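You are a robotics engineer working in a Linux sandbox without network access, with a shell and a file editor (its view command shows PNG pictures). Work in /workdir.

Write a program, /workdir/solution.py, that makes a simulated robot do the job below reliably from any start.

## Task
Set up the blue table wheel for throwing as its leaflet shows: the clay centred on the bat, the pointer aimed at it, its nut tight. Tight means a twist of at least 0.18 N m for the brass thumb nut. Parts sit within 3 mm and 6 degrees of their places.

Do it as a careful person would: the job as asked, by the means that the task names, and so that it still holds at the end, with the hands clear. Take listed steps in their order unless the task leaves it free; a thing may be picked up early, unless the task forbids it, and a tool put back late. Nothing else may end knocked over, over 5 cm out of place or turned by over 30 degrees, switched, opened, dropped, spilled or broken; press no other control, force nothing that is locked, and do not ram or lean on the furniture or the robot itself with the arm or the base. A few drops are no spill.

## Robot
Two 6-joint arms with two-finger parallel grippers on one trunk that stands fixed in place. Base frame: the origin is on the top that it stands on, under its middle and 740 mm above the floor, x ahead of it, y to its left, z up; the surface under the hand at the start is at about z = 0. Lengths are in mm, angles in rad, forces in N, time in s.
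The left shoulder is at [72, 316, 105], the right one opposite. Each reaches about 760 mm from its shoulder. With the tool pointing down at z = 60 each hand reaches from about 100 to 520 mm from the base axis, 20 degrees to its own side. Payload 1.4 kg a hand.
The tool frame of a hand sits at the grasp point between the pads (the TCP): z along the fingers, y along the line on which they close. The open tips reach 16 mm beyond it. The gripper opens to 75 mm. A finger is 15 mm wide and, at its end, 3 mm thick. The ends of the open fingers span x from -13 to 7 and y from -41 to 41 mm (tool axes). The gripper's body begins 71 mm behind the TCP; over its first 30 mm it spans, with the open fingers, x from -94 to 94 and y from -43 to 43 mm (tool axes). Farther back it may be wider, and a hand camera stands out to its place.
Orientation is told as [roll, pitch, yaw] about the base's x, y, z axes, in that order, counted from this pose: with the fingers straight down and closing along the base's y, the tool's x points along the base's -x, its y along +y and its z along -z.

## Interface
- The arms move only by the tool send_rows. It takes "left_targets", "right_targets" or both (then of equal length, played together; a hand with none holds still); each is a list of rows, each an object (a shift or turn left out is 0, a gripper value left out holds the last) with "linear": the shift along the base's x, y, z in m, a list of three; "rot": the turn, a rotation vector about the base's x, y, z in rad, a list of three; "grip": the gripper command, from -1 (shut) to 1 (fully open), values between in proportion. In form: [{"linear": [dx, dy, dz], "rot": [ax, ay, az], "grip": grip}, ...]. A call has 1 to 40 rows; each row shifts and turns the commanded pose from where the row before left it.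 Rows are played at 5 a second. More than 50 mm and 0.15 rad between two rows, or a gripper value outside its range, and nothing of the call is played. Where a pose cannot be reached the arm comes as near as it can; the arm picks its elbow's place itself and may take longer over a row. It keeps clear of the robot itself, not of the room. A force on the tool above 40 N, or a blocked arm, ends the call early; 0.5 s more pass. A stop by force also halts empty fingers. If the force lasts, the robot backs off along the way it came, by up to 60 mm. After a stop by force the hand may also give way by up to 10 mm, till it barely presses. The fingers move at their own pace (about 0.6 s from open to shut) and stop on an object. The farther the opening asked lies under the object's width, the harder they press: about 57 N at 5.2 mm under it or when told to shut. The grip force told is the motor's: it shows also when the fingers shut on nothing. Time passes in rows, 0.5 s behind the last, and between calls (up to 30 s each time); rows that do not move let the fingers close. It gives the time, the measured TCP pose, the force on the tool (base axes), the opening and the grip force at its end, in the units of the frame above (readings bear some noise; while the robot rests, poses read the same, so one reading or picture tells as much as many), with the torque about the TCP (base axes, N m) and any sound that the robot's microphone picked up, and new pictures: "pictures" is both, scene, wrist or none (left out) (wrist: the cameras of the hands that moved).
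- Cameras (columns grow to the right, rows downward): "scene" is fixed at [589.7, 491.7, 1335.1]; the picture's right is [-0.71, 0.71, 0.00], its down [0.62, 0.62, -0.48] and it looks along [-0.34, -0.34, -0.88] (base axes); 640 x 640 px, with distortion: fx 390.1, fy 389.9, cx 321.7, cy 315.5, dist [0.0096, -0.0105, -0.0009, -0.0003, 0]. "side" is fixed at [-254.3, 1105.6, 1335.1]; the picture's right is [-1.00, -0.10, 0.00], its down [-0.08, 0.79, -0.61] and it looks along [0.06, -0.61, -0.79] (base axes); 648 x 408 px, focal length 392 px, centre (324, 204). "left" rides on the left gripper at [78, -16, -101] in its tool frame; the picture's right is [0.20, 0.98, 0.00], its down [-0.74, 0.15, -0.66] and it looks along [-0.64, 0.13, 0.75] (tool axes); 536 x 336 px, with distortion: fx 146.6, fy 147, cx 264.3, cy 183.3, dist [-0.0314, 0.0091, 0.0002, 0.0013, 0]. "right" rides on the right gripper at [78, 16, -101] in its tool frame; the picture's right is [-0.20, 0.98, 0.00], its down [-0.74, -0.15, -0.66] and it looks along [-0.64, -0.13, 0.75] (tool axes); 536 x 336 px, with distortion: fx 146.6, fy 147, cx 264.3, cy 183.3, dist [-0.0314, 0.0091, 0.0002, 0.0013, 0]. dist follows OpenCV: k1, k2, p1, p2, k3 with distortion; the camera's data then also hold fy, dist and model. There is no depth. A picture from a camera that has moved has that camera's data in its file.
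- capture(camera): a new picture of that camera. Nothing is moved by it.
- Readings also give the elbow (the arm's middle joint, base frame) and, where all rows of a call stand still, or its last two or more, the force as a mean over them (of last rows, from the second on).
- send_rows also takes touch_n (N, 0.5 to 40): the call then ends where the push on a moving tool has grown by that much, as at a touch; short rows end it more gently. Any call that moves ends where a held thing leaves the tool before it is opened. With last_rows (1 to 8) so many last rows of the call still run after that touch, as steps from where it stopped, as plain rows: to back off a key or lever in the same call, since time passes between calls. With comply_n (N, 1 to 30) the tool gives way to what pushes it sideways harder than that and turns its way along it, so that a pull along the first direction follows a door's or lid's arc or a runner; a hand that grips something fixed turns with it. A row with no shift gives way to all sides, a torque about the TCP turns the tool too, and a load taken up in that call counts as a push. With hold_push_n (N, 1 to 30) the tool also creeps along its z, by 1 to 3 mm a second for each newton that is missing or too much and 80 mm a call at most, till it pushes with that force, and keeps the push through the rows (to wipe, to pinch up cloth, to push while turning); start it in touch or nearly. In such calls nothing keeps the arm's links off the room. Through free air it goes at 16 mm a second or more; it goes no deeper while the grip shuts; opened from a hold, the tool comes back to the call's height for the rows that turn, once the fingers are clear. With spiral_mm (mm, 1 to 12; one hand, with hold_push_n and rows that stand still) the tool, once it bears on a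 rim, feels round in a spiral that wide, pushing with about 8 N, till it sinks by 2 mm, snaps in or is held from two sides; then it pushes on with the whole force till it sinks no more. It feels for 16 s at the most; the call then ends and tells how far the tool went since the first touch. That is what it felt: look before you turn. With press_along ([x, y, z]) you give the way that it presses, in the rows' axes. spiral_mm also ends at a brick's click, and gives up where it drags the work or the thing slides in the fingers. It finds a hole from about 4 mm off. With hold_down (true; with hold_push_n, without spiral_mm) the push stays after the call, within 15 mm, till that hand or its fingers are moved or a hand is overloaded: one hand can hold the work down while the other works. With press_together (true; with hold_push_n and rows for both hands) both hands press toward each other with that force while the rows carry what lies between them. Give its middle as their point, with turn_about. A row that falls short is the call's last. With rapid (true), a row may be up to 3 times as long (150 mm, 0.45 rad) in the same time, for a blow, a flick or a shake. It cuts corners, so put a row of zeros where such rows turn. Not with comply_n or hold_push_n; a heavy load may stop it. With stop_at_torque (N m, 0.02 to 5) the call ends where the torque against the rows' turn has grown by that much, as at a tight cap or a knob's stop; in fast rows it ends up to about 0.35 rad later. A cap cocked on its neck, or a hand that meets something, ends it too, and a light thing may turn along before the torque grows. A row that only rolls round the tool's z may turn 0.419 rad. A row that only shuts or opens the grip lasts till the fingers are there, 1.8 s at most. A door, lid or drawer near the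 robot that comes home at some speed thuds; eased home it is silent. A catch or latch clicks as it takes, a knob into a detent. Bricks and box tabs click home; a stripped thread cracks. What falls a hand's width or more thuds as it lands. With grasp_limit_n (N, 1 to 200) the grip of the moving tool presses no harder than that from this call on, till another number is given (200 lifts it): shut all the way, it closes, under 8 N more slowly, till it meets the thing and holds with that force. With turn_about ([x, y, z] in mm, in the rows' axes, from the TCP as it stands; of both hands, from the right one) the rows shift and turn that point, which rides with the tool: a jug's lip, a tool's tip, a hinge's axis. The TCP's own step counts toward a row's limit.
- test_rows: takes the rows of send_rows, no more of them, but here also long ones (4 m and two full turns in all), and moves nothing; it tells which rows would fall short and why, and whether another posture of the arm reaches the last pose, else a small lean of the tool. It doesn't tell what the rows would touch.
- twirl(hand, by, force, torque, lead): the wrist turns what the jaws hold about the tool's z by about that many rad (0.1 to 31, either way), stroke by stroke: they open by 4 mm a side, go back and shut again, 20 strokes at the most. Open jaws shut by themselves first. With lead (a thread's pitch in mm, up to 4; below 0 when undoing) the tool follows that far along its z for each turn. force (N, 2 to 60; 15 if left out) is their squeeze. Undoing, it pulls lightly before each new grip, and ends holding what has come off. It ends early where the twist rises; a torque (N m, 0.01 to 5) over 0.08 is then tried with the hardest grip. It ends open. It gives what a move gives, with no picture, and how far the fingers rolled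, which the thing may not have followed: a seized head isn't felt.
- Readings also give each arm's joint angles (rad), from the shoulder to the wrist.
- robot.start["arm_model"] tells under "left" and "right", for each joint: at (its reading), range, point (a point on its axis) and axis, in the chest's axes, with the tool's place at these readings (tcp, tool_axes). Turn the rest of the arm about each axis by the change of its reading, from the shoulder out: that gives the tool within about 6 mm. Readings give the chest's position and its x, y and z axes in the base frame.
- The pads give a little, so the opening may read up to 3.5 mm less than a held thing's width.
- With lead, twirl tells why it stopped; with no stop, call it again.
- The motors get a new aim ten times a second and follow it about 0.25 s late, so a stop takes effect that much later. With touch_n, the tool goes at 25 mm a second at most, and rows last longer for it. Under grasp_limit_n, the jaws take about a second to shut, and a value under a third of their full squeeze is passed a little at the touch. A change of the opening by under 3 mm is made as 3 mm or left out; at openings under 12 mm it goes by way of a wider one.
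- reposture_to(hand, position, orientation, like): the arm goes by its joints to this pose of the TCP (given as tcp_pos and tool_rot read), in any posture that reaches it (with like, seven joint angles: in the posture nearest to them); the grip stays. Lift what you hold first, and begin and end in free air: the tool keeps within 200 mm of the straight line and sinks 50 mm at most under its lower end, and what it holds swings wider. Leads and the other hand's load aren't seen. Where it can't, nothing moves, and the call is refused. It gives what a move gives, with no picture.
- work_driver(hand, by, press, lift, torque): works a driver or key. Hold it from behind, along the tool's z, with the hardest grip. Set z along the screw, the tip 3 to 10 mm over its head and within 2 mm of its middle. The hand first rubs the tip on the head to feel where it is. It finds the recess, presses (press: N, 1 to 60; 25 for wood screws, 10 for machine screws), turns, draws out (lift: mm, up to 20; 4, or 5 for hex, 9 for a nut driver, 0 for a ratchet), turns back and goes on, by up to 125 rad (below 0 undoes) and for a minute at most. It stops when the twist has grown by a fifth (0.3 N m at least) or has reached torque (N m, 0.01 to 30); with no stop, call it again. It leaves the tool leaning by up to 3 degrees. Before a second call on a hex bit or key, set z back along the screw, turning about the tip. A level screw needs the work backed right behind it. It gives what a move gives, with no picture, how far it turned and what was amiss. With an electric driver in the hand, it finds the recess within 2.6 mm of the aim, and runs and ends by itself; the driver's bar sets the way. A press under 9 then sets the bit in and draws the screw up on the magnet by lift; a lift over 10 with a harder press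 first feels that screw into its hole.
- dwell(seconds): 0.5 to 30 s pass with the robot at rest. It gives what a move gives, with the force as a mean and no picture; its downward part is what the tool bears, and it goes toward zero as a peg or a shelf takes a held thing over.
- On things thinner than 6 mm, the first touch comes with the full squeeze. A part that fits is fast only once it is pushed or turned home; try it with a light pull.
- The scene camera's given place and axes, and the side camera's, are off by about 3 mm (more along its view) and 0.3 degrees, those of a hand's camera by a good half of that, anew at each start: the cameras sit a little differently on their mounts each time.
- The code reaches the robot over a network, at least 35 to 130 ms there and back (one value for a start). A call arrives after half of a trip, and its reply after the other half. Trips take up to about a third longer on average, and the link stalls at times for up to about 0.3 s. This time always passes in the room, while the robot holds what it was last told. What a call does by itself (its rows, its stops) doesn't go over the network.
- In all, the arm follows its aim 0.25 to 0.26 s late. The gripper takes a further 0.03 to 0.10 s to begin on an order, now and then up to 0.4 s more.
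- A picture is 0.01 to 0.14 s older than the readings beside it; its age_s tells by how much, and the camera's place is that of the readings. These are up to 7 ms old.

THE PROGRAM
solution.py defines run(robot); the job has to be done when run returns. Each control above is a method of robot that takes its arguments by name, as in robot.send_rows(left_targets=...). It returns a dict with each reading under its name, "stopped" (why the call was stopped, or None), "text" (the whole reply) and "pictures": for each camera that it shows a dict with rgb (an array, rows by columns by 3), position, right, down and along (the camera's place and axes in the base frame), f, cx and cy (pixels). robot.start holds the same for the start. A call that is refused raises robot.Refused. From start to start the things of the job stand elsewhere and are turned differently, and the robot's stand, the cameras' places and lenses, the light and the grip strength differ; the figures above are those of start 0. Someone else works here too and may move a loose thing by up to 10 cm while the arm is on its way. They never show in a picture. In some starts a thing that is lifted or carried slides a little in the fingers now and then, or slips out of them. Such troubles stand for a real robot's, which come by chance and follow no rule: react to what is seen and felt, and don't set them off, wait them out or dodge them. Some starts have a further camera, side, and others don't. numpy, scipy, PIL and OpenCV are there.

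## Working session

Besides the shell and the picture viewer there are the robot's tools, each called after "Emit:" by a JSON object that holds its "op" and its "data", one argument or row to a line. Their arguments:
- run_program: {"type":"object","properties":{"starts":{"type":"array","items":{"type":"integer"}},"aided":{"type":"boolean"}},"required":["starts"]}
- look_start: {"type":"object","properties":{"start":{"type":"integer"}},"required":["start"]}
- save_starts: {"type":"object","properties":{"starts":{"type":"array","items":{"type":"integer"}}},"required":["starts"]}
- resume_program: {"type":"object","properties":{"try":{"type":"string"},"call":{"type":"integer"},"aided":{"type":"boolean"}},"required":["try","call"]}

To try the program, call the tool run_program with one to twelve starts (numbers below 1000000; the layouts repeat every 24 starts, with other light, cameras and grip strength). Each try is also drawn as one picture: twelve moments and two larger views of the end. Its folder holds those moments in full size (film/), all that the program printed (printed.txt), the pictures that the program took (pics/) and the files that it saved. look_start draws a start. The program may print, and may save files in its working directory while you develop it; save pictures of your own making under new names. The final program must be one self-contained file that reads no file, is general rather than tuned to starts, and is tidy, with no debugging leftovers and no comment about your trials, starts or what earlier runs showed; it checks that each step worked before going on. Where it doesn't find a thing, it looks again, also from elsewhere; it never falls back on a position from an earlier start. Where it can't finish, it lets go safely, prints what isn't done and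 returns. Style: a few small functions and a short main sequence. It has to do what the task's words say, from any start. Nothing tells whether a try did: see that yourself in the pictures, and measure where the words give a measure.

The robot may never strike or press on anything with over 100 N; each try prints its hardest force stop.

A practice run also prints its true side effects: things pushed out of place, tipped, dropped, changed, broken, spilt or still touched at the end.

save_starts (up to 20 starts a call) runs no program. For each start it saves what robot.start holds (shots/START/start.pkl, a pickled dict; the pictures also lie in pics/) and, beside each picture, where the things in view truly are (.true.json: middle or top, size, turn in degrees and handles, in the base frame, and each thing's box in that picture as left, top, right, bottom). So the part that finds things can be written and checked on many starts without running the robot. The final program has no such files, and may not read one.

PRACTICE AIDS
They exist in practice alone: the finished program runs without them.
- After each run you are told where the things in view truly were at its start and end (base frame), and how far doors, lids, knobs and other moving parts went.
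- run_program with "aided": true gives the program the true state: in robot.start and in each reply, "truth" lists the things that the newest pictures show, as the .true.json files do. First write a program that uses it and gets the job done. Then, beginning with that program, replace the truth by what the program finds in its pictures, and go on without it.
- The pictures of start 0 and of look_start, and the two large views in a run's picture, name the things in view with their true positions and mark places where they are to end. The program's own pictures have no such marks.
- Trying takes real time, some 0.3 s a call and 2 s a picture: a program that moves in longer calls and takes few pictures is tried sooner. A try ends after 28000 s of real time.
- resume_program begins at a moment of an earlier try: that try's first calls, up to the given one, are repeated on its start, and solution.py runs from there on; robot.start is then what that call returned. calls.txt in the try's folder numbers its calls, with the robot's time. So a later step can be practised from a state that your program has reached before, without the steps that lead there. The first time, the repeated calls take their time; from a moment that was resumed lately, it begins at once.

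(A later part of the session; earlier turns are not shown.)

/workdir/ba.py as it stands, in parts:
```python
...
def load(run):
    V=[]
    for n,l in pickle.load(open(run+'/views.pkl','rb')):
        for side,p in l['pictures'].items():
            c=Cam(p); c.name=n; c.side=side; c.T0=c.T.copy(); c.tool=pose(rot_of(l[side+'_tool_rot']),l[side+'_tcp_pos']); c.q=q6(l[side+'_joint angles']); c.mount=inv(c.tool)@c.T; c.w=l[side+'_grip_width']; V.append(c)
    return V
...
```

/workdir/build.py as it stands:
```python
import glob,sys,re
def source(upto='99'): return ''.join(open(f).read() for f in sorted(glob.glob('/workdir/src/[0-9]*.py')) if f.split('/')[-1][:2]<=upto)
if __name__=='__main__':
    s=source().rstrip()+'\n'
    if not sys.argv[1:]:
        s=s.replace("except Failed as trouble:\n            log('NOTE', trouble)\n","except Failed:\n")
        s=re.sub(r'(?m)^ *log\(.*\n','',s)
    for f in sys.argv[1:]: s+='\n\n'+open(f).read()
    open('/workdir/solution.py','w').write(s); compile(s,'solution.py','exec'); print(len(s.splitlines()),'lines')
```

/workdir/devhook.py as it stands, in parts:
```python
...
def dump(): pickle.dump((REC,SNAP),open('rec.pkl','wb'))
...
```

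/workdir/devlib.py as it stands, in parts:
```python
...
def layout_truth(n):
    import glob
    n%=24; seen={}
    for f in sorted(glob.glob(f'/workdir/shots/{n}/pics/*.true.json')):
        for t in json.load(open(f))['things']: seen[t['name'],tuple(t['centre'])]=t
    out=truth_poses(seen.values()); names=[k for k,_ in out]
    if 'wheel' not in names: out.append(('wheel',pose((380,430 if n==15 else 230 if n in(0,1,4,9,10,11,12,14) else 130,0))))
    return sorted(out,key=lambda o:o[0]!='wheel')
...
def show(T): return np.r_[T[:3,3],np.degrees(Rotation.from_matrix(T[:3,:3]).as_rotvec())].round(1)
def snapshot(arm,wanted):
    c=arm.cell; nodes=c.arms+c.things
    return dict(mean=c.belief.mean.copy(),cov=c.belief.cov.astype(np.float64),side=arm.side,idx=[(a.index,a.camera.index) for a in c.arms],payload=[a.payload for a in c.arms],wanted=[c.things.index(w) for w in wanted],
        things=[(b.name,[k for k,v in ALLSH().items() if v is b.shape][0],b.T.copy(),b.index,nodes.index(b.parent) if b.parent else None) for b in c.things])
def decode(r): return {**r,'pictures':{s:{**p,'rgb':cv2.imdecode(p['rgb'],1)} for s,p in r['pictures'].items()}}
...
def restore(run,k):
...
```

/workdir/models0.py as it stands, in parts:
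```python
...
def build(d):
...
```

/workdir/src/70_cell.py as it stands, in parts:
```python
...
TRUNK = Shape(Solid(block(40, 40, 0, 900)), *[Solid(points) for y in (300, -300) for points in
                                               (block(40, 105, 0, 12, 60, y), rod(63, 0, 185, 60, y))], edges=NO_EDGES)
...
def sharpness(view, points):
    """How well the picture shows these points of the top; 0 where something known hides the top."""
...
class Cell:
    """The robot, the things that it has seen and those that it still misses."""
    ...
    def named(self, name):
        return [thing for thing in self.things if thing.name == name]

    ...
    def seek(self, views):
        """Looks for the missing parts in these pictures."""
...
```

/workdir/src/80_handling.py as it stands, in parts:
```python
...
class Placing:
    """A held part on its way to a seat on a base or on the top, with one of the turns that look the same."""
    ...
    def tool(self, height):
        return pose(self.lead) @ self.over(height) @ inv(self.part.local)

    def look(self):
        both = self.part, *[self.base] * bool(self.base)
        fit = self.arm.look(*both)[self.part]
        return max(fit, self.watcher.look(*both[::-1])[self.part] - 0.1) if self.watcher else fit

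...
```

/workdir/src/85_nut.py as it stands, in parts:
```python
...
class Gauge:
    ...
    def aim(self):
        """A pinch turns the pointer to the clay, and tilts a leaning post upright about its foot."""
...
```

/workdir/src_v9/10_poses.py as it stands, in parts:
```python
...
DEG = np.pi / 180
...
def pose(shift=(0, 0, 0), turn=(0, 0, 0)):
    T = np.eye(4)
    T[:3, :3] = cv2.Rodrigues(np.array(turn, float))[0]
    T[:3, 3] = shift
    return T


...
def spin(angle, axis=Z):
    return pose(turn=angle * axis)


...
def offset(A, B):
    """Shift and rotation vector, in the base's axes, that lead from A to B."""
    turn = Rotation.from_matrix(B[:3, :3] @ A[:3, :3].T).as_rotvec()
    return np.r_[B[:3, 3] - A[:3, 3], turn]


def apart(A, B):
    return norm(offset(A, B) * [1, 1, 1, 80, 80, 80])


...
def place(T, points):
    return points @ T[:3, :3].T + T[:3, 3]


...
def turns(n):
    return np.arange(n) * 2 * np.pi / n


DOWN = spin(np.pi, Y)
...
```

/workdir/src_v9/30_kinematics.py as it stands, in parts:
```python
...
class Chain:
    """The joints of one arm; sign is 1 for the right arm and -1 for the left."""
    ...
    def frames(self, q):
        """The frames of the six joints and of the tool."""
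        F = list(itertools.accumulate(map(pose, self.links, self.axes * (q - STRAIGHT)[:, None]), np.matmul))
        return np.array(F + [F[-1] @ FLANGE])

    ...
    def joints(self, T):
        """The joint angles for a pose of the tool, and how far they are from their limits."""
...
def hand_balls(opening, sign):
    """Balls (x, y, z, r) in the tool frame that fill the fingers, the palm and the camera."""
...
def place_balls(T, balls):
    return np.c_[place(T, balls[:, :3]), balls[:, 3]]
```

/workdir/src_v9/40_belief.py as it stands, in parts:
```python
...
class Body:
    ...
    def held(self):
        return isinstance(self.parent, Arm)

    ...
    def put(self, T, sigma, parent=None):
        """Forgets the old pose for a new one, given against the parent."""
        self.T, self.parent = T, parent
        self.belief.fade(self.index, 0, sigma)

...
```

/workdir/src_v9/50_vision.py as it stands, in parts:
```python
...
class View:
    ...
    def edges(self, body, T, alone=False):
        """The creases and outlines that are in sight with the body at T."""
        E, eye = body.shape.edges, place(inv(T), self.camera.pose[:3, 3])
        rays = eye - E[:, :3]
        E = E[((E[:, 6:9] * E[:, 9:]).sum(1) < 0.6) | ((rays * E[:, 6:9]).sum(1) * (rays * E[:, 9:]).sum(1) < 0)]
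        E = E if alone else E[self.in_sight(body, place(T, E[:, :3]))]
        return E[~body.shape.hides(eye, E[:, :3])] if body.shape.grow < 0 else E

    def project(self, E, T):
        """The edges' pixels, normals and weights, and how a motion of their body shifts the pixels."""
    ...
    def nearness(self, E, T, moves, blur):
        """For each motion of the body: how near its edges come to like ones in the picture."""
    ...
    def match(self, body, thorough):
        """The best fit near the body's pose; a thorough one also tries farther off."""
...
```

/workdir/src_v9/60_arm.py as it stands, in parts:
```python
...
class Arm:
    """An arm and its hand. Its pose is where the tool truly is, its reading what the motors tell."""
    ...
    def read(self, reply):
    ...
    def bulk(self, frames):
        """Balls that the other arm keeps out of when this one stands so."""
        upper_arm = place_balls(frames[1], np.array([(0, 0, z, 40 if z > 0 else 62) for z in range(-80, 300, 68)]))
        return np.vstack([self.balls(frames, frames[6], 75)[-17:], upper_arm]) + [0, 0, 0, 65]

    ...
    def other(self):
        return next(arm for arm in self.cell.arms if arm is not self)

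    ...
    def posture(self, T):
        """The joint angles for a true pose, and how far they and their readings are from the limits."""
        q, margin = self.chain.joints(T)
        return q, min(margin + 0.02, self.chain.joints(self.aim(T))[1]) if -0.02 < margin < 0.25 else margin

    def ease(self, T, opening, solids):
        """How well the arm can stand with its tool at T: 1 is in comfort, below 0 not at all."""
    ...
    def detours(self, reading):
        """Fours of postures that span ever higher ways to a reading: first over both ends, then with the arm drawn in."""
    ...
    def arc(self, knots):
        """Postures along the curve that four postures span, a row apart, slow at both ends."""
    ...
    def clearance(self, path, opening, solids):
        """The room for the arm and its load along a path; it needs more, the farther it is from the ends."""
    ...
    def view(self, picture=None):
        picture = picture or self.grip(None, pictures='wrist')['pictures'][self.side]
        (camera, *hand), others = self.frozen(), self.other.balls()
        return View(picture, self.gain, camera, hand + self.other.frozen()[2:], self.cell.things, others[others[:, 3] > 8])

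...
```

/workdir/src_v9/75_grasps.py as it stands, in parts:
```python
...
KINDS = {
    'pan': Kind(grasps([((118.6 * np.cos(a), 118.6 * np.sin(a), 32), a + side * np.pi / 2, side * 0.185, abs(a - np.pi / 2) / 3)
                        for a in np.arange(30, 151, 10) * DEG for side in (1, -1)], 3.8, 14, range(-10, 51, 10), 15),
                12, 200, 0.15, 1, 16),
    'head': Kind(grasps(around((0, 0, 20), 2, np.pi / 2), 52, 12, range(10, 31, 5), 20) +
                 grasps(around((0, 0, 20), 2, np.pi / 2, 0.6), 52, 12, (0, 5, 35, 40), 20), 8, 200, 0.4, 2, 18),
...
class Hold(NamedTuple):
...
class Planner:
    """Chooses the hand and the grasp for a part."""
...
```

```bash
cd /workdir; cat s1.py; cat r1.py
```

```text
# replay of the survey: python s1.py RUN...
import build,sys,glob; exec(build.source('90')); exec(open('devlib.py').read())
V='-v' in sys.argv
def log(*a): pass
sc=np.r_[np.full(18,1000),np.tile([1,1,1,1000,1000,1000],3)]
_obs=View.observe
def observe(self,body,thorough=False,match=None):
    m=match or self.match(body,thorough); A=body.motion_against(self.camera); C=A@body.belief.cov@A.T; g=m.pull+m.information@m.move
    mah=np.sqrt(max(0,g@np.linalg.pinv(m.information+m.information@C@m.information,1e-12)@g)); f=_obs(self,body,thorough,m)
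    if V and f>0: print(body.name,views.index(self),round(f,2),round(m.support),'mah',round(mah,1),(m.move*[1,1,1,57,57,57]).round(1),'arms',[round(norm(body.belief.mean[a.index]/MODEL_SIGMA),1) for a in cell.arms])
    return f
View.observe=observe
for run in [a for a in sys.argv[1:] if a[0]!='-']:
    REC,SNAP=pickle.load(open(glob.glob(f'runs/{run}*')[0]+'/rec.pkl','rb'))
    class R: start=decode(REC[0][2])
    cell=Cell(R); views=[]
    for k in sorted(SNAP)[:6]:
        r=decode(REC[k][2])
        for a in cell.arms: a.read(r)
        a=cell.arms[SNAP[k]['side']=='right']; views.append(Arm.view(a,r['pictures'][a.side])); a.view=lambda:views[-1]; a.snapshot()
    cell.seek(views); n=int(run.split('start')[1]); tr=layout_truth(n)
    print(run,[b.name for b in cell.missing],[round(norm(cell.belief.mean[a.index]/MODEL_SIGMA),1) for a in cell.arms],*[f"{b.name[:4]}{min([(b.pose-T)[:2,3] for k,T in tr if k==b.name] or [np.zeros(2)],key=norm).round().astype(int)}" for b in cell.things if b.name in LOOKS],flush=True)
    if V: cv2.imwrite('v/l.png',np.vstack([np.hstack([overlay(v,cell.things,2)[::,::] for v in views[i:i+2]]) for i in (0,2,4)]))
import build,sys,glob; exec(build.source('75')); exec(open('devlib.py').read())
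def log(*a): pass
_match=View.match; MAH={}
def match(self,body,thorough):
    m=_match(self,body,thorough); A=body.motion_against(self.camera); C=A@body.belief.cov@A.T
    g=m.pull+m.information@m.move; MAH[body]=np.sqrt(max(0,g@np.linalg.pinv(m.information+m.information@C@m.information,1e-12)@g)); return m
View.match=match
_obs=View.observe
def obs(self,body,thorough=False,match=None):
    f=_obs(self,body,thorough,match)
    if f>0 and body.name!='finger': print(f' {self.tag}{body.name[:4]}:{f:.2f}!{MAH[body]:.0f}',end='')
    return f
View.observe=obs
REC,SNAP=pickle.load(open(glob.glob(f'runs/{sys.argv[1]}*')[0]+'/rec.pkl','rb'))
class R: start=decode(REC[0][2])
cell=Cell(R); views=[]
for k in range(1,int(sys.argv[2])):
    r=decode(REC[k][2])
    for a in cell.arms: a.read(r)
    if k in SNAP:
        a=[a for a in cell.arms if a.side==SNAP[k]['side']][0]; v=a.view(r['pictures'][a.side]); v.tag=a.side[0]+str(k); views.append(v); was=a.pose
        if len(views)>5: print('\nsd',sd(cell.named('pan')[0],a))
        a.look(*cell.named('pan'),view=v)
        if len(views)==5: cell.seek(views); print('\n',[show(b.pose) for b in cell.named('wheel')+cell.named('pan')])
        if len(views)>=5: print('\n',offset(was,a.pose)*[1,1,1,57,57,57],'\n',(cell.belief.mean[cell.arms[0].index]/MODEL_SIGMA).round(1))
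```

```bash
cd /workdir; cat > r5.py <<'EOF'
# heading scan after survey
import build,sys,glob; exec(build.source('90')); exec(open('devlib.py').read())
def log(*a): pass
def replay(run):
    REC,SNAP=pickle.load(open(glob.glob(f'runs/{run}*')[0]+'/rec.pkl','rb'))
    class R: start=decode(REC[0][2])
    cell=Cell(R); views=[]
    for k in list(itertools.takewhile(lambda k:not SNAP[k]['wanted'],sorted(SNAP)))[:7]:
        r=decode(REC[k][2])
        for a in cell.arms: a.read(r)
        a=cell.arms[SNAP[k]['side']=='right']; views.append(Arm.view(a,r['pictures'][a.side])); a.view=lambda:views[-1]; a.snapshot()
    cell.seek(views); return cell,views
if __name__=='__main__':
  for run in sys.argv[1:]:
    cell,views=replay(run); tr=layout_truth(int(run.split('start')[1]))
    for b in cell.things:
        if b.name in('pan','head','bat') and b.name in dict(tr):
            t=min([P for nm,P in tr if nm==b.name],key=lambda P:norm(P[:3,3]-b.pose[:3,3])); e=offset(t,b.pose)[5]/DEG
            if b.name!='pan': e=(e+90)%180-90
            worth={v:sharpness(v,place(b.pose,b.shape.points)*[1,1,0]+0*Z).mean() for v in views}
            A=np.arange(-45,46,1.5); moves=np.outer(A*DEG,np.eye(6)[5]); tot=0
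            for v in views:
                E=v.edges(b,b.pose)
                if len(E)>20: tot=tot+v.nearness(E,b.pose,moves,2)*v.project(E,b.pose)[2].sum()
            k=tot.argmax(); second=tot[abs(A-A[k])>7].max()
            print(run,b.name,f'err {e:.1f} -> {e+A[k]:.1f}  peak {tot[k]:.0f} second {second:.0f}',flush=True)
EOF
time python r5.py 052_start207 061_start250 061_start235 061_start244 061_start253 061_start247
```

```text
052_start207 head err 0.0 -> 0.0  peak 314 second 269
052_start207 pan err -0.8 -> -0.8  peak 325 second 268
052_start207 pan err -0.8 -> -0.8  peak 223 second 201
052_start207 bat err 0.2 -> 0.2  peak 673 second 557
061_start250 head err 0.2 -> 0.2  peak 470 second 435
061_start250 pan err -0.5 -> -0.5  peak 622 second 530
061_start250 pan err -18.1 -> -1.6  peak 537 second 523
061_start250 bat err 0.4 -> 0.4  peak 473 second 414
061_start235 head err -0.1 -> -0.1  peak 524 second 470
061_start235 pan err 0.2 -> 0.2  peak 797 second 634
061_start235 pan err 0.3 -> 0.3  peak 831 second 702
061_start235 bat err 0.1 -> 0.1  peak 433 second 395
061_start244 head err 0.1 -> 0.1  peak 522 second 476
061_start244 pan err -0.3 -> -0.3  peak 712 second 592
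061_start244 pan err -0.0 -> -0.0  peak 641 second 535
061_start244 bat err -0.5 -> -0.5  peak 475 second 412
061_start253 head err -0.1 -> -0.1  peak 470 second 408
061_start253 pan err -0.2 -> -0.2  peak 709 second 582
061_start253 pan err -0.2 -> -0.2  peak 799 second 660
061_start253 bat err -0.0 -> -0.0  peak 442 second 395
061_start247 head err 0.5 -> 0.5  peak 445 second 397
061_start247 pan err 0.3 -> 0.3  peak 726 second 576
061_start247 pan err 0.1 -> 0.1  peak 750 second 639
061_start247 bat err 0.0 -> 0.0  peak 449 second 408
real	1m31.166s
user	2m8.132s
sys	0m0.639s
```

```bash
cd /workdir; cat > r6.py <<'EOF'
from r5 import *
for run in sys.argv[1:]:
    cell,views=replay(run); tr=layout_truth(int(run.split('start')[1]))
    for b in cell.named('pan'):
        t=min([P for nm,P in tr if nm==b.name],key=lambda P:norm(P[:3,3]-b.pose[:3,3])); T=pose(b.pose[:3,3]-t[:3,3]+[2,-2,0])@t; keep=b.pose
        worth={v:sharpness(v,place(T,b.shape.points)).mean() for v in views}
        good=sorted([v for v in views if worth[v]>0.1*max(worth.values())],key=worth.get)[::-1]; out=[]
        for a in (-35,-25,-15,-5,5,15,25,35):
            b.put(T@spin(a*DEG),[6,6,.2,.002,.002,.12]); M=[v.match(b,True) for v in good[:3]]
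            out.append(f"{np.mean([m.fit for m in M]):.2f}("+','.join(f'{offset(t,m.pose)[5]/DEG:.0f}' for m in M)+')')
        b.put(keep,[.5,.5,.2,.002,.002,.01]); print(run[9:],*out,flush=True)
EOF
(python r6.py 052_start207 061_start250 061_start235 061_start244 > r6a.out &  python r6.py 061_start253 061_start247 061_start251 061_start252 > r6b.out; wait); cat r6a.out r6b.out
```

```text
207 0.75(-1,-36) 0.75(-1,-25) 0.74(-1,-17) 0.72(-1,-7) 0.72(-1,4) 0.75(-1,1) 0.70(-1,24) 0.71(-1,35)
207 0.61(-1,-40) 0.63(-1,-26) 0.66(-1,-15) 0.68(-1,-6) 0.74(-1,-1) 0.72(-1,-1) 0.68(-1,0) 0.62(33,1)
250 0.58(-1,-39,-38) 0.60(-1,-33,-29) 0.70(-1,-2,0) 0.70(-1,-1,0) 0.72(-1,1,0) 0.73(-1,1,0) 0.69(-1,-1,1) 0.70(-1,0,1)
250 0.64(-37,-37,-37) 0.65(-32,-27,-26) 0.66(-15,-17,-16) 0.81(-0,-0,-1) 0.81(-0,-0,-1) 0.81(-0,-1,-1) 0.80(-0,-1,-1) 0.79(-0,34,-0)
235 0.64(-35,-38,-37) 0.63(-26,-31,-27) 0.84(0,-0,0) 0.83(0,0,0) 0.84(0,0,0) 0.84(0,-0,0) 0.83(0,-0,0) 0.84(0,-0,0)
235 0.69(0,-37,-36) 0.76(0,-31,0) 0.81(0,0,0) 0.81(0,0,0) 0.81(0,1,0) 0.79(0,1,0) 0.81(0,0,0) 0.81(0,0,0)
244 0.68(-37,-38,-36) 0.75(-0,-27,-28) 0.78(-0,-15,-16) 0.88(-0,-0,-0) 0.86(-0,0,0) 0.88(-0,0,-0) 0.88(-0,0,-0) 0.84(34,0,-0)
244 0.65(-0,-48,-39) 0.66(-0,-49,-30) 0.78(-0,0,-0) 0.78(-0,0,-0) 0.78(-0,0,-0) 0.78(-0,0,-0) 0.78(-0,0,-0) 0.68(-0,-0,37)
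253 0.53(-37,-40,-36) 0.61(-0,-31,-25) 0.66(-0,-0,-16) 0.68(-0,-7,0) 0.75(-0,-0,2) 0.74(-0,0,8) 0.74(-0,-0,19) 0.74(-0,-0,33)
253 0.56(-0,-38,-37) 0.53(-0,-27,-30) 0.66(-0,-0,-0) 0.67(-0,-0,0) 0.67(-0,-0,-0) 0.65(-0,-0,0) 0.66(-0,-0,0) 0.68(-0,-0,0)
247 0.58(-36,-33,-35) 0.57(-28,-28,-25) 0.73(0,0,-14) 0.77(0,0,1) 0.77(0,0,1) 0.78(0,0,1) 0.77(0,0,1) 0.72(33,0,33)
247 0.59(-0,-37,-38) 0.61(-0,-29,-30) 0.75(-0,1,0) 0.75(-0,0,0) 0.74(0,0,0) 0.75(-0,0,1) 0.74(-0,1,1) 0.66(-0,0,29)
251 0.65(-35,-37,-39) 0.65(-26,-26,-28) 0.71(-1,-17,-15) 0.81(-1,-0,-0) 0.82(-1,-0,-0) 0.82(-1,-0,-0) 0.74(21,-0,25) 0.82(-1,-0,-0)
251 0.63(-0,-37,-38) 0.62(-0,-29,-26) 0.71(-0,-1,-0) 0.71(-0,-0,-0) 0.72(-0,-0,-0) 0.67(-0,-0,12) 0.70(-0,-0,-0) 0.69(-0,0,0)
252 0.75(-1,-1,-36) 0.75(-1,-1,-29) 0.76(-1,-1,-16) 0.79(-1,-1,-0) 0.79(-1,-1,-0) 0.75(-1,-1,11) 0.81(-1,-1,-0) 0.81(-0,-1,-1)
252 0.65(-1,-35,-37) 0.70(-1,-28,-1) 0.70(-1,-17,-1) 0.72(-0,-3,-1) 0.72(-0,0,0) 0.72(-1,0,-1) 0.65(-1,25,1) 0.64(-0,0,36)
```

```bash
cd /workdir; cat > r7.py <<'EOF'
import build; exec(build.source('90')); exec(open('devlib.py').read())
def log(*a): print(*a)
cell,arm,view,wanted=restore('061_start253',177); arm.look(*wanted,view=view)
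part=arm.held[0]; head=cell.named('head')[0]
g=min(KINDS['bat'].grasps,key=lambda g:apart(g.tool,inv(part.local))); hold=arm.hold=Hold(1,arm,g,32)
pl=Planner(cell,part)
L=[(t.name or ('trunk' if t.shape is TRUNK else 'bench'),k) for t in cell.things if t is not part for k,s in enumerate(t.shape.solids)]+['other']
print(show(arm.pose),arm.q,show(arm.other.pose))
for turn in turns(2):
    P=Placing(hold,part,head,pose(20*Z),turn); T=P.tool(26); print(turn,pl.ease(hold,P.tool(0),10),show(T),arm.posture(T))
    solids=cell.solids(arm.held)+[arm.other.bulk(arm.other.frames)]
    R=[(arm.clearance(p:=arm.arc(k),None,solids),i,p) for i,k in enumerate(arm.detours(arm.aim(T)))]
    print(np.round([r[0] for r in R],1))
    c,i,p=max(R,key=lambda r:r[0]); print(c,i,[(L[j],round(arm.clearance(p,None,[s]),2)) for j,s in enumerate(solids) if arm.clearance(p,None,[s])<.9])
EOF
time python r7.py; sed -n '238,246p;259,262p' runs/061_start253/log.txt | cut -c1-150; grep "PLAN bat" runs/061_start253/log.txt
```

```text
[ 427.5 -108.8   74.9 -119.6  119.4   16. ] [ 0.48  0.55  1.3   1.18  1.34 -1.11] [329.3 424.2 241.1 -33.9 154.1   6.2]
0.0 -0.16839663530457302 [ 310.6  124.9  157.1 -119.5  119.    15.8] (array([ 1.04,  0.99,  0.24,  1.68,  1.44, -0.52]), np.float64(-0.27554439147218657))
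[-0.2 -0.2 -0.2 -0.2 -0.1 -0.2 -0.2 -0.1  0.  -0.1 -0.2  0.3  0.3  0.5  0.6  0.5 -0.   0.5  0.5  1.   0.5  0.6  0.8  0.5  0.5  1.   1.   0.5  1.   0.5  1.   0.8  1.   0.7  1.   1.   1.   1.   1.
  1.   1.   1.   1.   1.   1.   1.   1.   1.   1.   1.   0.2  0.  -0.1  0.6  0.6  0.3  0.5  0.6  0.3  0.2  1.  -0.1  0.6  0.2 -0.   0.3  1.   1.   1.   1.   1.   1.   1.   1.   1.   0.2  1.   1.
  1.   1.   1.   1.   1.   1.   1.   1.   1.   1.   1.   1.   1.   1.   1.   1.   1.   1.   1.   1.   1.   1.   1.   1.   1.   1.   1.   1.   1.   0.7  1.   1.   1.   1.   1.   1.   1.   1.   1.
  1.   1.   1.   1.   1.   1.   1.   1.   1.   1.   1.   1.   1.   1.   1.   1.   1.   1.   1.   1.   1.   1.   1.   1.   1.   1.   1.   1.   1.   1.   1.   1.   1. ]
1.0 19 []
3.141592653589793 -1.2282287438373964 [449.6 131.3 157.1 119.1 119.6 -15.5] (array([0.84, 1.09, 0.24, 2.  , 1.74, 2.42]), np.float64(-1.3131725854773413))
[-54.3 -54.3 -54.3 -54.3 -54.3 -54.3 -54.3 -54.3 -54.3 -54.3 -54.3 -54.3 -54.3 -54.3 -54.3 -54.3 -54.3 -54.3 -54.3 -54.3 -54.3 -54.3 -54.3 -54.3 -54.3 -54.3 -54.3 -54.3 -54.3 -54.3 -54.3 -54.3 -54.3
 -54.3 -54.3 -54.3 -54.3 -54.3 -54.3 -54.3 -54.3 -54.3 -54.3 -54.3 -54.3 -54.3 -54.3 -54.3 -54.3 -54.3 -54.3 -54.3 -54.3 -54.3 -54.3 -54.3 -54.3 -54.3 -54.3 -54.3 -54.3 -54.3 -54.3 -54.3 -54.3 -54.3
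 -54.3 -54.3 -54.3 -54.3 -54.3 -54.3 -54.3 -54.3 -54.3 -54.3 -54.3 -54.3 -54.3 -54.3 -54.3 -54.3 -54.3 -54.3 -54.3 -54.3 -54.3 -54.3 -54.3 -54.3 -54.3 -54.3 -54.3 -54.3 -54.3 -54.3 -54.3 -54.3 -54.3
 -54.3 -54.3 -54.3 -54.3 -54.3 -54.3 -54.3 -54.3 -54.3 -54.3 -54.3 -54.3 -54.3 -54.3 -54.3 -54.3 -54.3 -54.3 -54.3 -54.3 -54.3 -54.3 -54.3 -54.3 -54.3 -54.3 -54.3 -54.3 -54.3 -54.3 -54.3 -54.3 -54.3
 -54.3 -54.3 -54.3 -54.3 -54.3 -54.3 -54.3 -54.3 -54.3 -54.3 -54.3 -54.3 -54.3 -54.3 -54.3 -54.3 -54.3 -54.3]
-54.28915679313975 0 [(('wheel', 0), np.float64(-54.29)), (('wheel', 2), np.float64(-0.61)), (('wheel', 4), np.float64(-0.11)), (('wheel', 5), np.float64(0.46)), (('wheel', 6), np.float64(-0.07)), (('wheel', 7), np.float64(-0.3)), (('wheel', 8), np.float64(0.86)), (('head', 0), np.float64(-7.7)), (('head', 1), np.float64(-0.37)), (('pan', 0), np.float64(-3.27)), (('pan', 1), np.float64(-0.03)), (('pan', 3), np.float64(-0.07)), (('pan', 0), np.float64(-2.29)), (('pan', 1), np.float64(-3.78)), (('pan', 2), np.float64(-3.36)), (('rest', 0), np.float64(0.87)), (('rest', 1), np.float64(0.89)), (('pin', 0), np.float64(0.26)), (('pin', 1), np.float64(0.29))]
   FREE [ 0.27  0.38  0.37  0.18 -0.03  0.03]
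STEP bat
PLAN bat right 0.65 True [ -69.5   -2.6   18.8 -119.3  119.3   15.7]
   route 1.0 164.0
162 t298.6 r n29  at [ 426.6 -108.    78.1] want [  54.8 -178.5  -73.2] lag [-1.8 -0.4 -0.5] F [1.3 1.2 0.5] M [-0.05, 0.01, 0.01] w 30.4 0.1  
   look163 r [-0.8  0.4 -0.4 -0.   0.2 -0. ] BAT:0.77 whee:0.87 pan:0.98 rest:0.50 nut:0.42([ 0.5  0.2 -0. ]3.3)
164 t300.4 r n1 {'touch_n': 10} at [ 428.4 -107.6   78.8] want [2.8 0.3 1.1] lag [-0.2 -0.3 -0. ] F [-1.9 -1.6 -1. ] M [0.01, -0.03, -0.01] w 30.4 0.1
   look165 r [ 0.2 -0.2  0.2  0.  -0.  -0. ] BAT:0.75 whee:0.86 pan:0.97 rest:0.30 nut:0.55
166 t302.6 r n3 {'touch_n': 10} at [ 428.3 -107.7   65.8] want [ -0.5  -0.  -15.3] lag [-0.4 -0.3  1.4] F [-0.6 -0.8  1. ] M [0.02, 0.03, -0.01] w 30.
   route 1.0 78.0
178 t324.8 r n22  at [ 249.6 -171.    35.9] want [-179.4  -61.   -42.4] lag [ 1.  -0.5  3.1] F [ 0.1  0.5 -0.9] M [-0.07, 0.01, 0.0] w 17.0 57.8  
   look179 r [ 0.3 -0.3  0.   0.1 -0.1 -0.2] BAT*:0.74 whee:0.88 head:0.83 pan:0.92 pan:0.91 pin:0.67 ball:0.51
180 t326.8 r n2 {'touch_n': 15} at [ 248.8 -169.    27.9] want [-0.8  1.6 -8.9] lag [-0.3  0.7  0.9] F [-0.6 -1.  -1.8] M [-0.11, 0.05, -0.03] w 17.0 
PLAN bat right 0.65 True [ -69.5   -2.6   18.8 -119.3  119.3   15.7]
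PLAN bat left 0.96 False [  69.5   -3.2   19.  -116.4  116.4   20.5]
real	0m12.774s
user	0m23.701s
sys	0m0.092s
```

```bash
cd /workdir; cat > r8.py <<'EOF'
import build,glob; exec(build.source('90')); exec(open('devlib.py').read())
def log(*a): pass
D=[]
for d in ['runs/031_start61','runs/037_start90','runs/045_start114','runs/046_start115','runs/052_start215']+sorted(glob.glob('runs/061*')+glob.glob('runs/056*')+glob.glob('runs/054*')):
    try: REC,SNAP=pickle.load(open(d+'/rec.pkl','rb'))
    except Exception as e: continue
    for k,(c,o,r) in enumerate(REC):
        for side,sign in (('left',-1),('right',1)):
            if side+'_targets' in o and 'pictures' not in o:
                T=pose(r[side+'_tcp_pos'],Rotation.from_euler('xyz',r[side+'_tool_rot']).as_rotvec())@DOWN; ch=Chain(sign); q,_=ch.joints(T)
                D.append((d[5:],k,sign,'would meet' in r['text'],q,T))
pickle.dump(D,open('r8.pkl','wb')); print(len(D))
last=None
for run,k,sign,bad,q,T in D:
    if bad and (last is None or apart(last,T)>8):
        ch=Chain(sign); last=T; cam=place(T,np.array([85.5,sign*17.6,-109]))
        print(run,k,sign,q.round(2),T[:3,3].round(),'cam r',norm(cam[:2]-ch.links[0,:2]).round(),'z',cam[2].round(),'tcp r',norm(T[:2,3]-ch.links[0,:2]).round(), 'cam',cam.round())
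EOF
time python r8.py
```

```text
16835
037_start90 308 -1 [ 1.25  0.55  1.57  0.32  0.8  -0.83] [ 134. -217.   69.] cam r 434.0 z 55.0 tcp r 522.0 cam [ 216. -105.   55.]
037_start90 342 -1 [ 1.31  0.41  1.81  0.    1.06 -0.43] [ 129. -212.   77.] cam r 394.0 z 61.0 tcp r 517.0 cam [167. -79.  61.]
037_start90 365 1 [ 0.79 -0.45  2.29  1.31  1.53 -0.19] [ 139. -223.   94.] cam r 26.0 z 205.0 tcp r 110.0 cam [  81. -285.  205.]
037_start90 374 1 [ 1.28 -0.69  2.5   1.27  2.21  1.43] [ 155. -210.   77.] cam r 136.0 z 112.0 tcp r 131.0 cam [  27. -168.  112.]
045_start114 532 -1 [ 1.25  0.54  1.6   0.28  0.81 -0.79] [ 136. -216.   67.] cam r 429.0 z 53.0 tcp r 522.0 cam [ 213. -101.   53.]
045_start114 567 -1 [ 1.33  0.39  1.86 -0.07  1.16 -0.33] [ 129. -214.   76.] cam r 388.0 z 59.0 tcp r 518.0 cam [151. -77.  59.]
045_start114 601 1 [ 0.8  -0.5   2.48  1.21  1.37 -1.44] [ 155. -217.   49.] cam r 151.0 z 141.0 tcp r 126.0 cam [ 211. -306.  141.]
046_start115 459 1 [ 0.49 -0.62  2.56  1.04  1.73  0.9 ] [ 170. -233.   42.] cam r 126.0 z 130.0 tcp r 128.0 cam [  78. -175.  130.]
052_start215 233 1 [ 0.52 -0.46  2.58  1.14  0.87 -1.84] [ 134. -172.   37.] cam r 150.0 z 63.0 tcp r 148.0 cam [ 209. -286.   63.]
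061_start235 254 1 [ 0.47 -0.61  2.55  1.05  1.73  0.94] [ 172. -233.   44.] cam r 131.0 z 132.0 tcp r 130.0 cam [  84. -171.  132.]
061_start235 279 1 [ 0.26 -0.54  2.46  1.16  1.59  0.93] [ 172. -237.   62.] cam r 139.0 z 167.0 tcp r 128.0 cam [ 109. -170.  167.]
061_start235 307 1 [ 0.64 -0.62  2.5   1.09  1.44 -1.02] [ 180. -231.   58.] cam r 111.0 z 146.0 tcp r 138.0 cam [ 165. -338.  146.]
061_start245 351 1 [ 1.48 -0.46  2.57  1.14  2.25  1.77] [ 143. -181.   37.] cam r 175.0 z 67.0 tcp r 145.0 cam [  16. -131.   67.]
real	0m5.326s
user	0m4.191s
sys	0m1.480s
```

```bash
cd /workdir; cat > r9.py <<'EOF'
import build,glob; exec(build.source('90')); exec(open('devlib.py').read())
D=pickle.load(open('r8.pkl','rb')); R=[]
for run,k,sign,bad,q,T in D:
    ch=Chain(sign); foot=ch.links[0]
    if norm(T[:2,3]-foot[:2])>190: continue
    F=ch.frames(q); H=place_balls(T,hand_balls(75,sign))
    body=place(T,np.array([(-44,0,-75),(-44,0,-105),(-44,0,-140),(-44,0,-166.)]))
    r=norm(body[:,:2]-foot[:2],axis=1)
    ua=place(F[1],np.array([(0,0,z) for z in range(0,264,10)],float))
    R.append((r.min(),bad,run,k,r.round(),body[:,2].round(),cdist(body,ua).min().round(),(norm(H[:,:2]-foot[:2],axis=1)-H[:,3])[H[:,2]<185].min().round() if (H[:,2]<185).any() else 0,q[:3].round(2)))
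R.sort(key=lambda r:r[0]); last=None; n=0
for r in R:
    if last is None or r[1]!=last[1] or r[2]!=last[2] or abs(r[3]-last[3])>3:
        if n<32 or r[1]: print(*r[1:])
        n+=1
    last=r
EOF
time python r9.py
```

```text
False 037_start90 372 [126. 118. 111. 109.] [163. 187. 215. 236.] 123.0 54.0 [ 1.28 -0.69  2.5 ]
True 037_start90 374 [126. 118. 111. 109.] [163. 187. 215. 236.] 123.0 54.0 [ 1.28 -0.69  2.5 ]
False 037_start90 378 [126. 118. 111. 109.] [163. 187. 215. 236.] 123.0 54.0 [ 1.28 -0.69  2.5 ]
True 037_start90 379 [126. 118. 111. 109.] [163. 187. 215. 236.] 123.0 54.0 [ 1.28 -0.69  2.5 ]
False 037_start90 381 [126. 118. 111. 109.] [163. 187. 215. 236.] 123.0 54.0 [ 1.28 -0.69  2.5 ]
True 037_start90 382 [126. 118. 111. 109.] [163. 187. 215. 236.] 123.0 54.0 [ 1.28 -0.69  2.5 ]
False 037_start90 383 [126. 118. 111. 109.] [163. 187. 215. 236.] 123.0 54.0 [ 1.28 -0.69  2.5 ]
False 045_start114 40 [168. 150. 130. 117.] [272. 294. 319. 338.] 222.0 164.0 [ 0.35 -0.74  2.15]
False 037_start90 332 [141. 133. 125. 119.] [180. 208. 241. 265.] 143.0 70.0 [ 0.9  -0.69  2.39]
False 037_start90 400 [142. 134. 125. 119.] [181. 209. 241. 265.] 144.0 71.0 [ 0.88 -0.69  2.38]
False 037_start90 331 [141. 134. 125. 120.] [190. 218. 251. 275.] 149.0 72.0 [ 0.9  -0.68  2.34]
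False 037_start90 399 [142. 135. 126. 120.] [186. 214. 246. 270.] 147.0 73.0 [ 0.88 -0.68  2.36]
False 046_start115 462 [143. 138. 132. 128.] [115. 144. 178. 203.] 124.0 69.0 [ 0.48 -0.62  2.6 ]
False 046_start115 451 [143. 138. 132. 128.] [164. 193. 227. 253.] 137.0 69.0 [ 0.47 -0.63  2.41]
True 046_start115 459 [143. 138. 132. 128.] [125. 154. 188. 214.] 125.0 69.0 [ 0.49 -0.62  2.56]
False 046_start115 485 [136. 134. 131. 129.] [174. 203. 238. 264.] 135.0 64.0 [ 0.1  -0.6   2.35]
False 046_start115 457 [144. 139. 133. 129.] [142. 171. 205. 230.] 129.0 70.0 [ 0.48 -0.63  2.5 ]
False 046_start115 465 [144. 139. 133. 129.] [119. 148. 182. 207.] 125.0 70.0 [ 0.49 -0.62  2.58]
False 061_start235 250 [143. 138. 133. 129.] [162. 191. 225. 251.] 136.0 69.0 [ 0.47 -0.63  2.42]
False 046_start115 464 [144. 139. 133. 129.] [114. 143. 177. 202.] 124.0 70.0 [ 0.48 -0.61  2.6 ]
False 046_start115 460 [144. 139. 133. 129.] [116. 145. 179. 205.] 124.0 70.0 [ 0.49 -0.61  2.59]
False 061_start235 224 [144. 139. 133. 129.] [140. 169. 203. 229.] 129.0 70.0 [ 0.47 -0.63  2.5 ]
False 046_start115 461 [144. 139. 133. 129.] [115. 144. 178. 204.] 124.0 70.0 [ 0.49 -0.61  2.6 ]
False 061_start235 252 [144. 139. 133. 129.] [141. 170. 204. 229.] 129.0 69.0 [ 0.48 -0.62  2.5 ]
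False 061_start235 226 [144. 139. 133. 129.] [112. 141. 176. 201.] 124.0 70.0 [ 0.47 -0.6   2.61]
False 061_start235 220 [144. 139. 134. 130.] [162. 191. 225. 251.] 136.0 69.0 [ 0.45 -0.62  2.41]
False 046_start115 466 [145. 140. 134. 130.] [134. 163. 197. 222.] 129.0 71.0 [ 0.48 -0.62  2.53]
False 061_start235 228 [145. 140. 134. 130.] [112. 141. 175. 201.] 125.0 70.0 [ 0.47 -0.6   2.61]
False 061_start235 310 [145. 140. 134. 130.] [188. 217. 252. 277.] 150.0 69.0 [ 0.63 -0.62  2.31]
False 046_start115 456 [145. 140. 134. 130.] [143. 172. 206. 231.] 130.0 71.0 [ 0.48 -0.62  2.49]
False 061_start235 258 [145. 140. 134. 130.] [175. 205. 239. 264.] 143.0 70.0 [ 0.47 -0.62  2.36]
False 061_start235 299 [146. 140. 135. 130.] [163. 192. 226. 252.] 138.0 70.0 [ 0.63 -0.62  2.41]
True 061_start235 254 [145. 140. 134. 130.] [126. 156. 190. 215.] 127.0 70.0 [ 0.47 -0.61  2.55]
True 061_start235 307 [147. 142. 135. 131.] [139. 169. 203. 228.] 131.0 71.0 [ 0.64 -0.62  2.5 ]
True 052_start215 233 [140. 135. 134. 135.] [122. 145. 172. 191.] 123.0 71.0 [ 0.52 -0.46  2.58]
True 052_start215 234 [140. 135. 134. 135.] [122. 145. 172. 191.] 123.0 71.0 [ 0.52 -0.45  2.58]
True 061_start245 352 [140. 136. 135. 136.] [123. 146. 173. 193.] 123.0 70.0 [ 1.48 -0.46  2.57]
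True 061_start245 351 [140. 136. 135. 136.] [123. 146. 173. 193.] 124.0 70.0 [ 1.48 -0.46  2.57]
True 045_start114 601 [136. 137. 138. 139.] [131. 160. 195. 220.] 119.0 64.0 [ 0.8  -0.5   2.48]
True 061_start235 279 [145. 144. 141. 140.] [139. 169. 204. 230.] 130.0 69.0 [ 0.26 -0.54  2.46]
True 037_start90 365 [155. 156. 156. 157.] [169. 199. 234. 260.] 149.0 102.0 [ 0.79 -0.45  2.29]
real	0m1.135s
user	0m1.532s
sys	0m0.044s
```

```bash
cd /workdir; cp -r src src_v10; grep -h -B0 "AIM" runs/061_start235/log.txt runs/061_start250/log.txt runs/061_start246/log.txt runs/061_start247/log.txt | cut -c1-100; for d in runs/061*; do echo $d $(grep AIM $d/log.txt | sed -E 's/.*\[ *//; s/\]//' | awk '{printf "(%.1f,%.1f) ", $1,$6}'); done
```

```text
   AIM 0.78 [-1.28  0.08 -0.5   0.05 -0.32  1.36]
--
   AIM 0.77 [-1.23  0.12 -0.52 -0.03 -0.28  1.34]
--
   AIM 0.81 [-1.25  0.08 -0.49 -0.03 -0.29  0.72]
--
   AIM 0.8 [-1.66  0.13 -0.53 -0.06 -0.56  0.29]
--
   AIM 0.8 [-1.25  0.21 -0.51 -0.07 -0.33  0.89]
--
   AIM 0.92 [-0.55  0.84  0.38  0.79  0.05  1.71]
--
   AIM 0.93 [-0.58  0.96  0.32  0.61  0.06  1.66]
--
   AIM 0.9 [-0.76  0.53  0.35  0.58 -0.02  1.22]
--
   AIM 0.86 [-0.28  0.74  0.66 -0.21  0.26 -3.32]
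--
   AIM 0.86 [-0.16  0.77  0.57 -0.19  0.27 -3.37]
--
   AIM 0.87 [ 0.76  0.81  0.55 -0.28  0.68 -0.45]
--
   AIM 0.92 [ 0.23  0.54  0.53 -0.05  0.71 -5.58]
--
   AIM 0.93 [ 0.13  0.68  0.44 -0.19  0.56 -5.75]
--
   AIM 0.91 [-0.66  0.54  0.42 -0.19  0.16 -0.58]
runs/061_start235 (-1.3,1.4) (-1.2,1.3) (-1.2,0.7) (-1.7,0.3) (-1.2,0.9)
runs/061_start244 (-1.0,-6.0) (-1.0,-6.1) (0.1,-0.4)
runs/061_start245 (-1.2,-4.9) (-1.1,-4.9) (-0.7,-0.6)
runs/061_start246 (-0.3,-3.3) (-0.2,-3.4) (0.8,-0.5)
runs/061_start247 (0.2,-5.6) (0.1,-5.8) (-0.7,-0.6)
runs/061_start248 (0.8,-5.8) (0.8,-5.8) (0.5,-1.2)
runs/061_start249 (-1.4,-2.8) (-1.1,-2.7) (-0.1,-0.4)
runs/061_start250 (-0.6,1.7) (-0.6,1.7) (-0.8,1.2)
runs/061_start251 (-0.2,-7.8) (-1.3,1.5) (-1.3,3.4) (-1.8,5.5) (-0.2,-4.6) (-0.8,0.1)
runs/061_start252 (-0.4,-4.8) (-0.3,-4.9) (-0.6,-0.8)
runs/061_start253 (-1.0,-1.9) (-1.0,-1.8) (-0.4,0.5)
runs/061_start254 (-0.3,-6.9) (-0.3,-7.0) (-0.7,-0.1)
```

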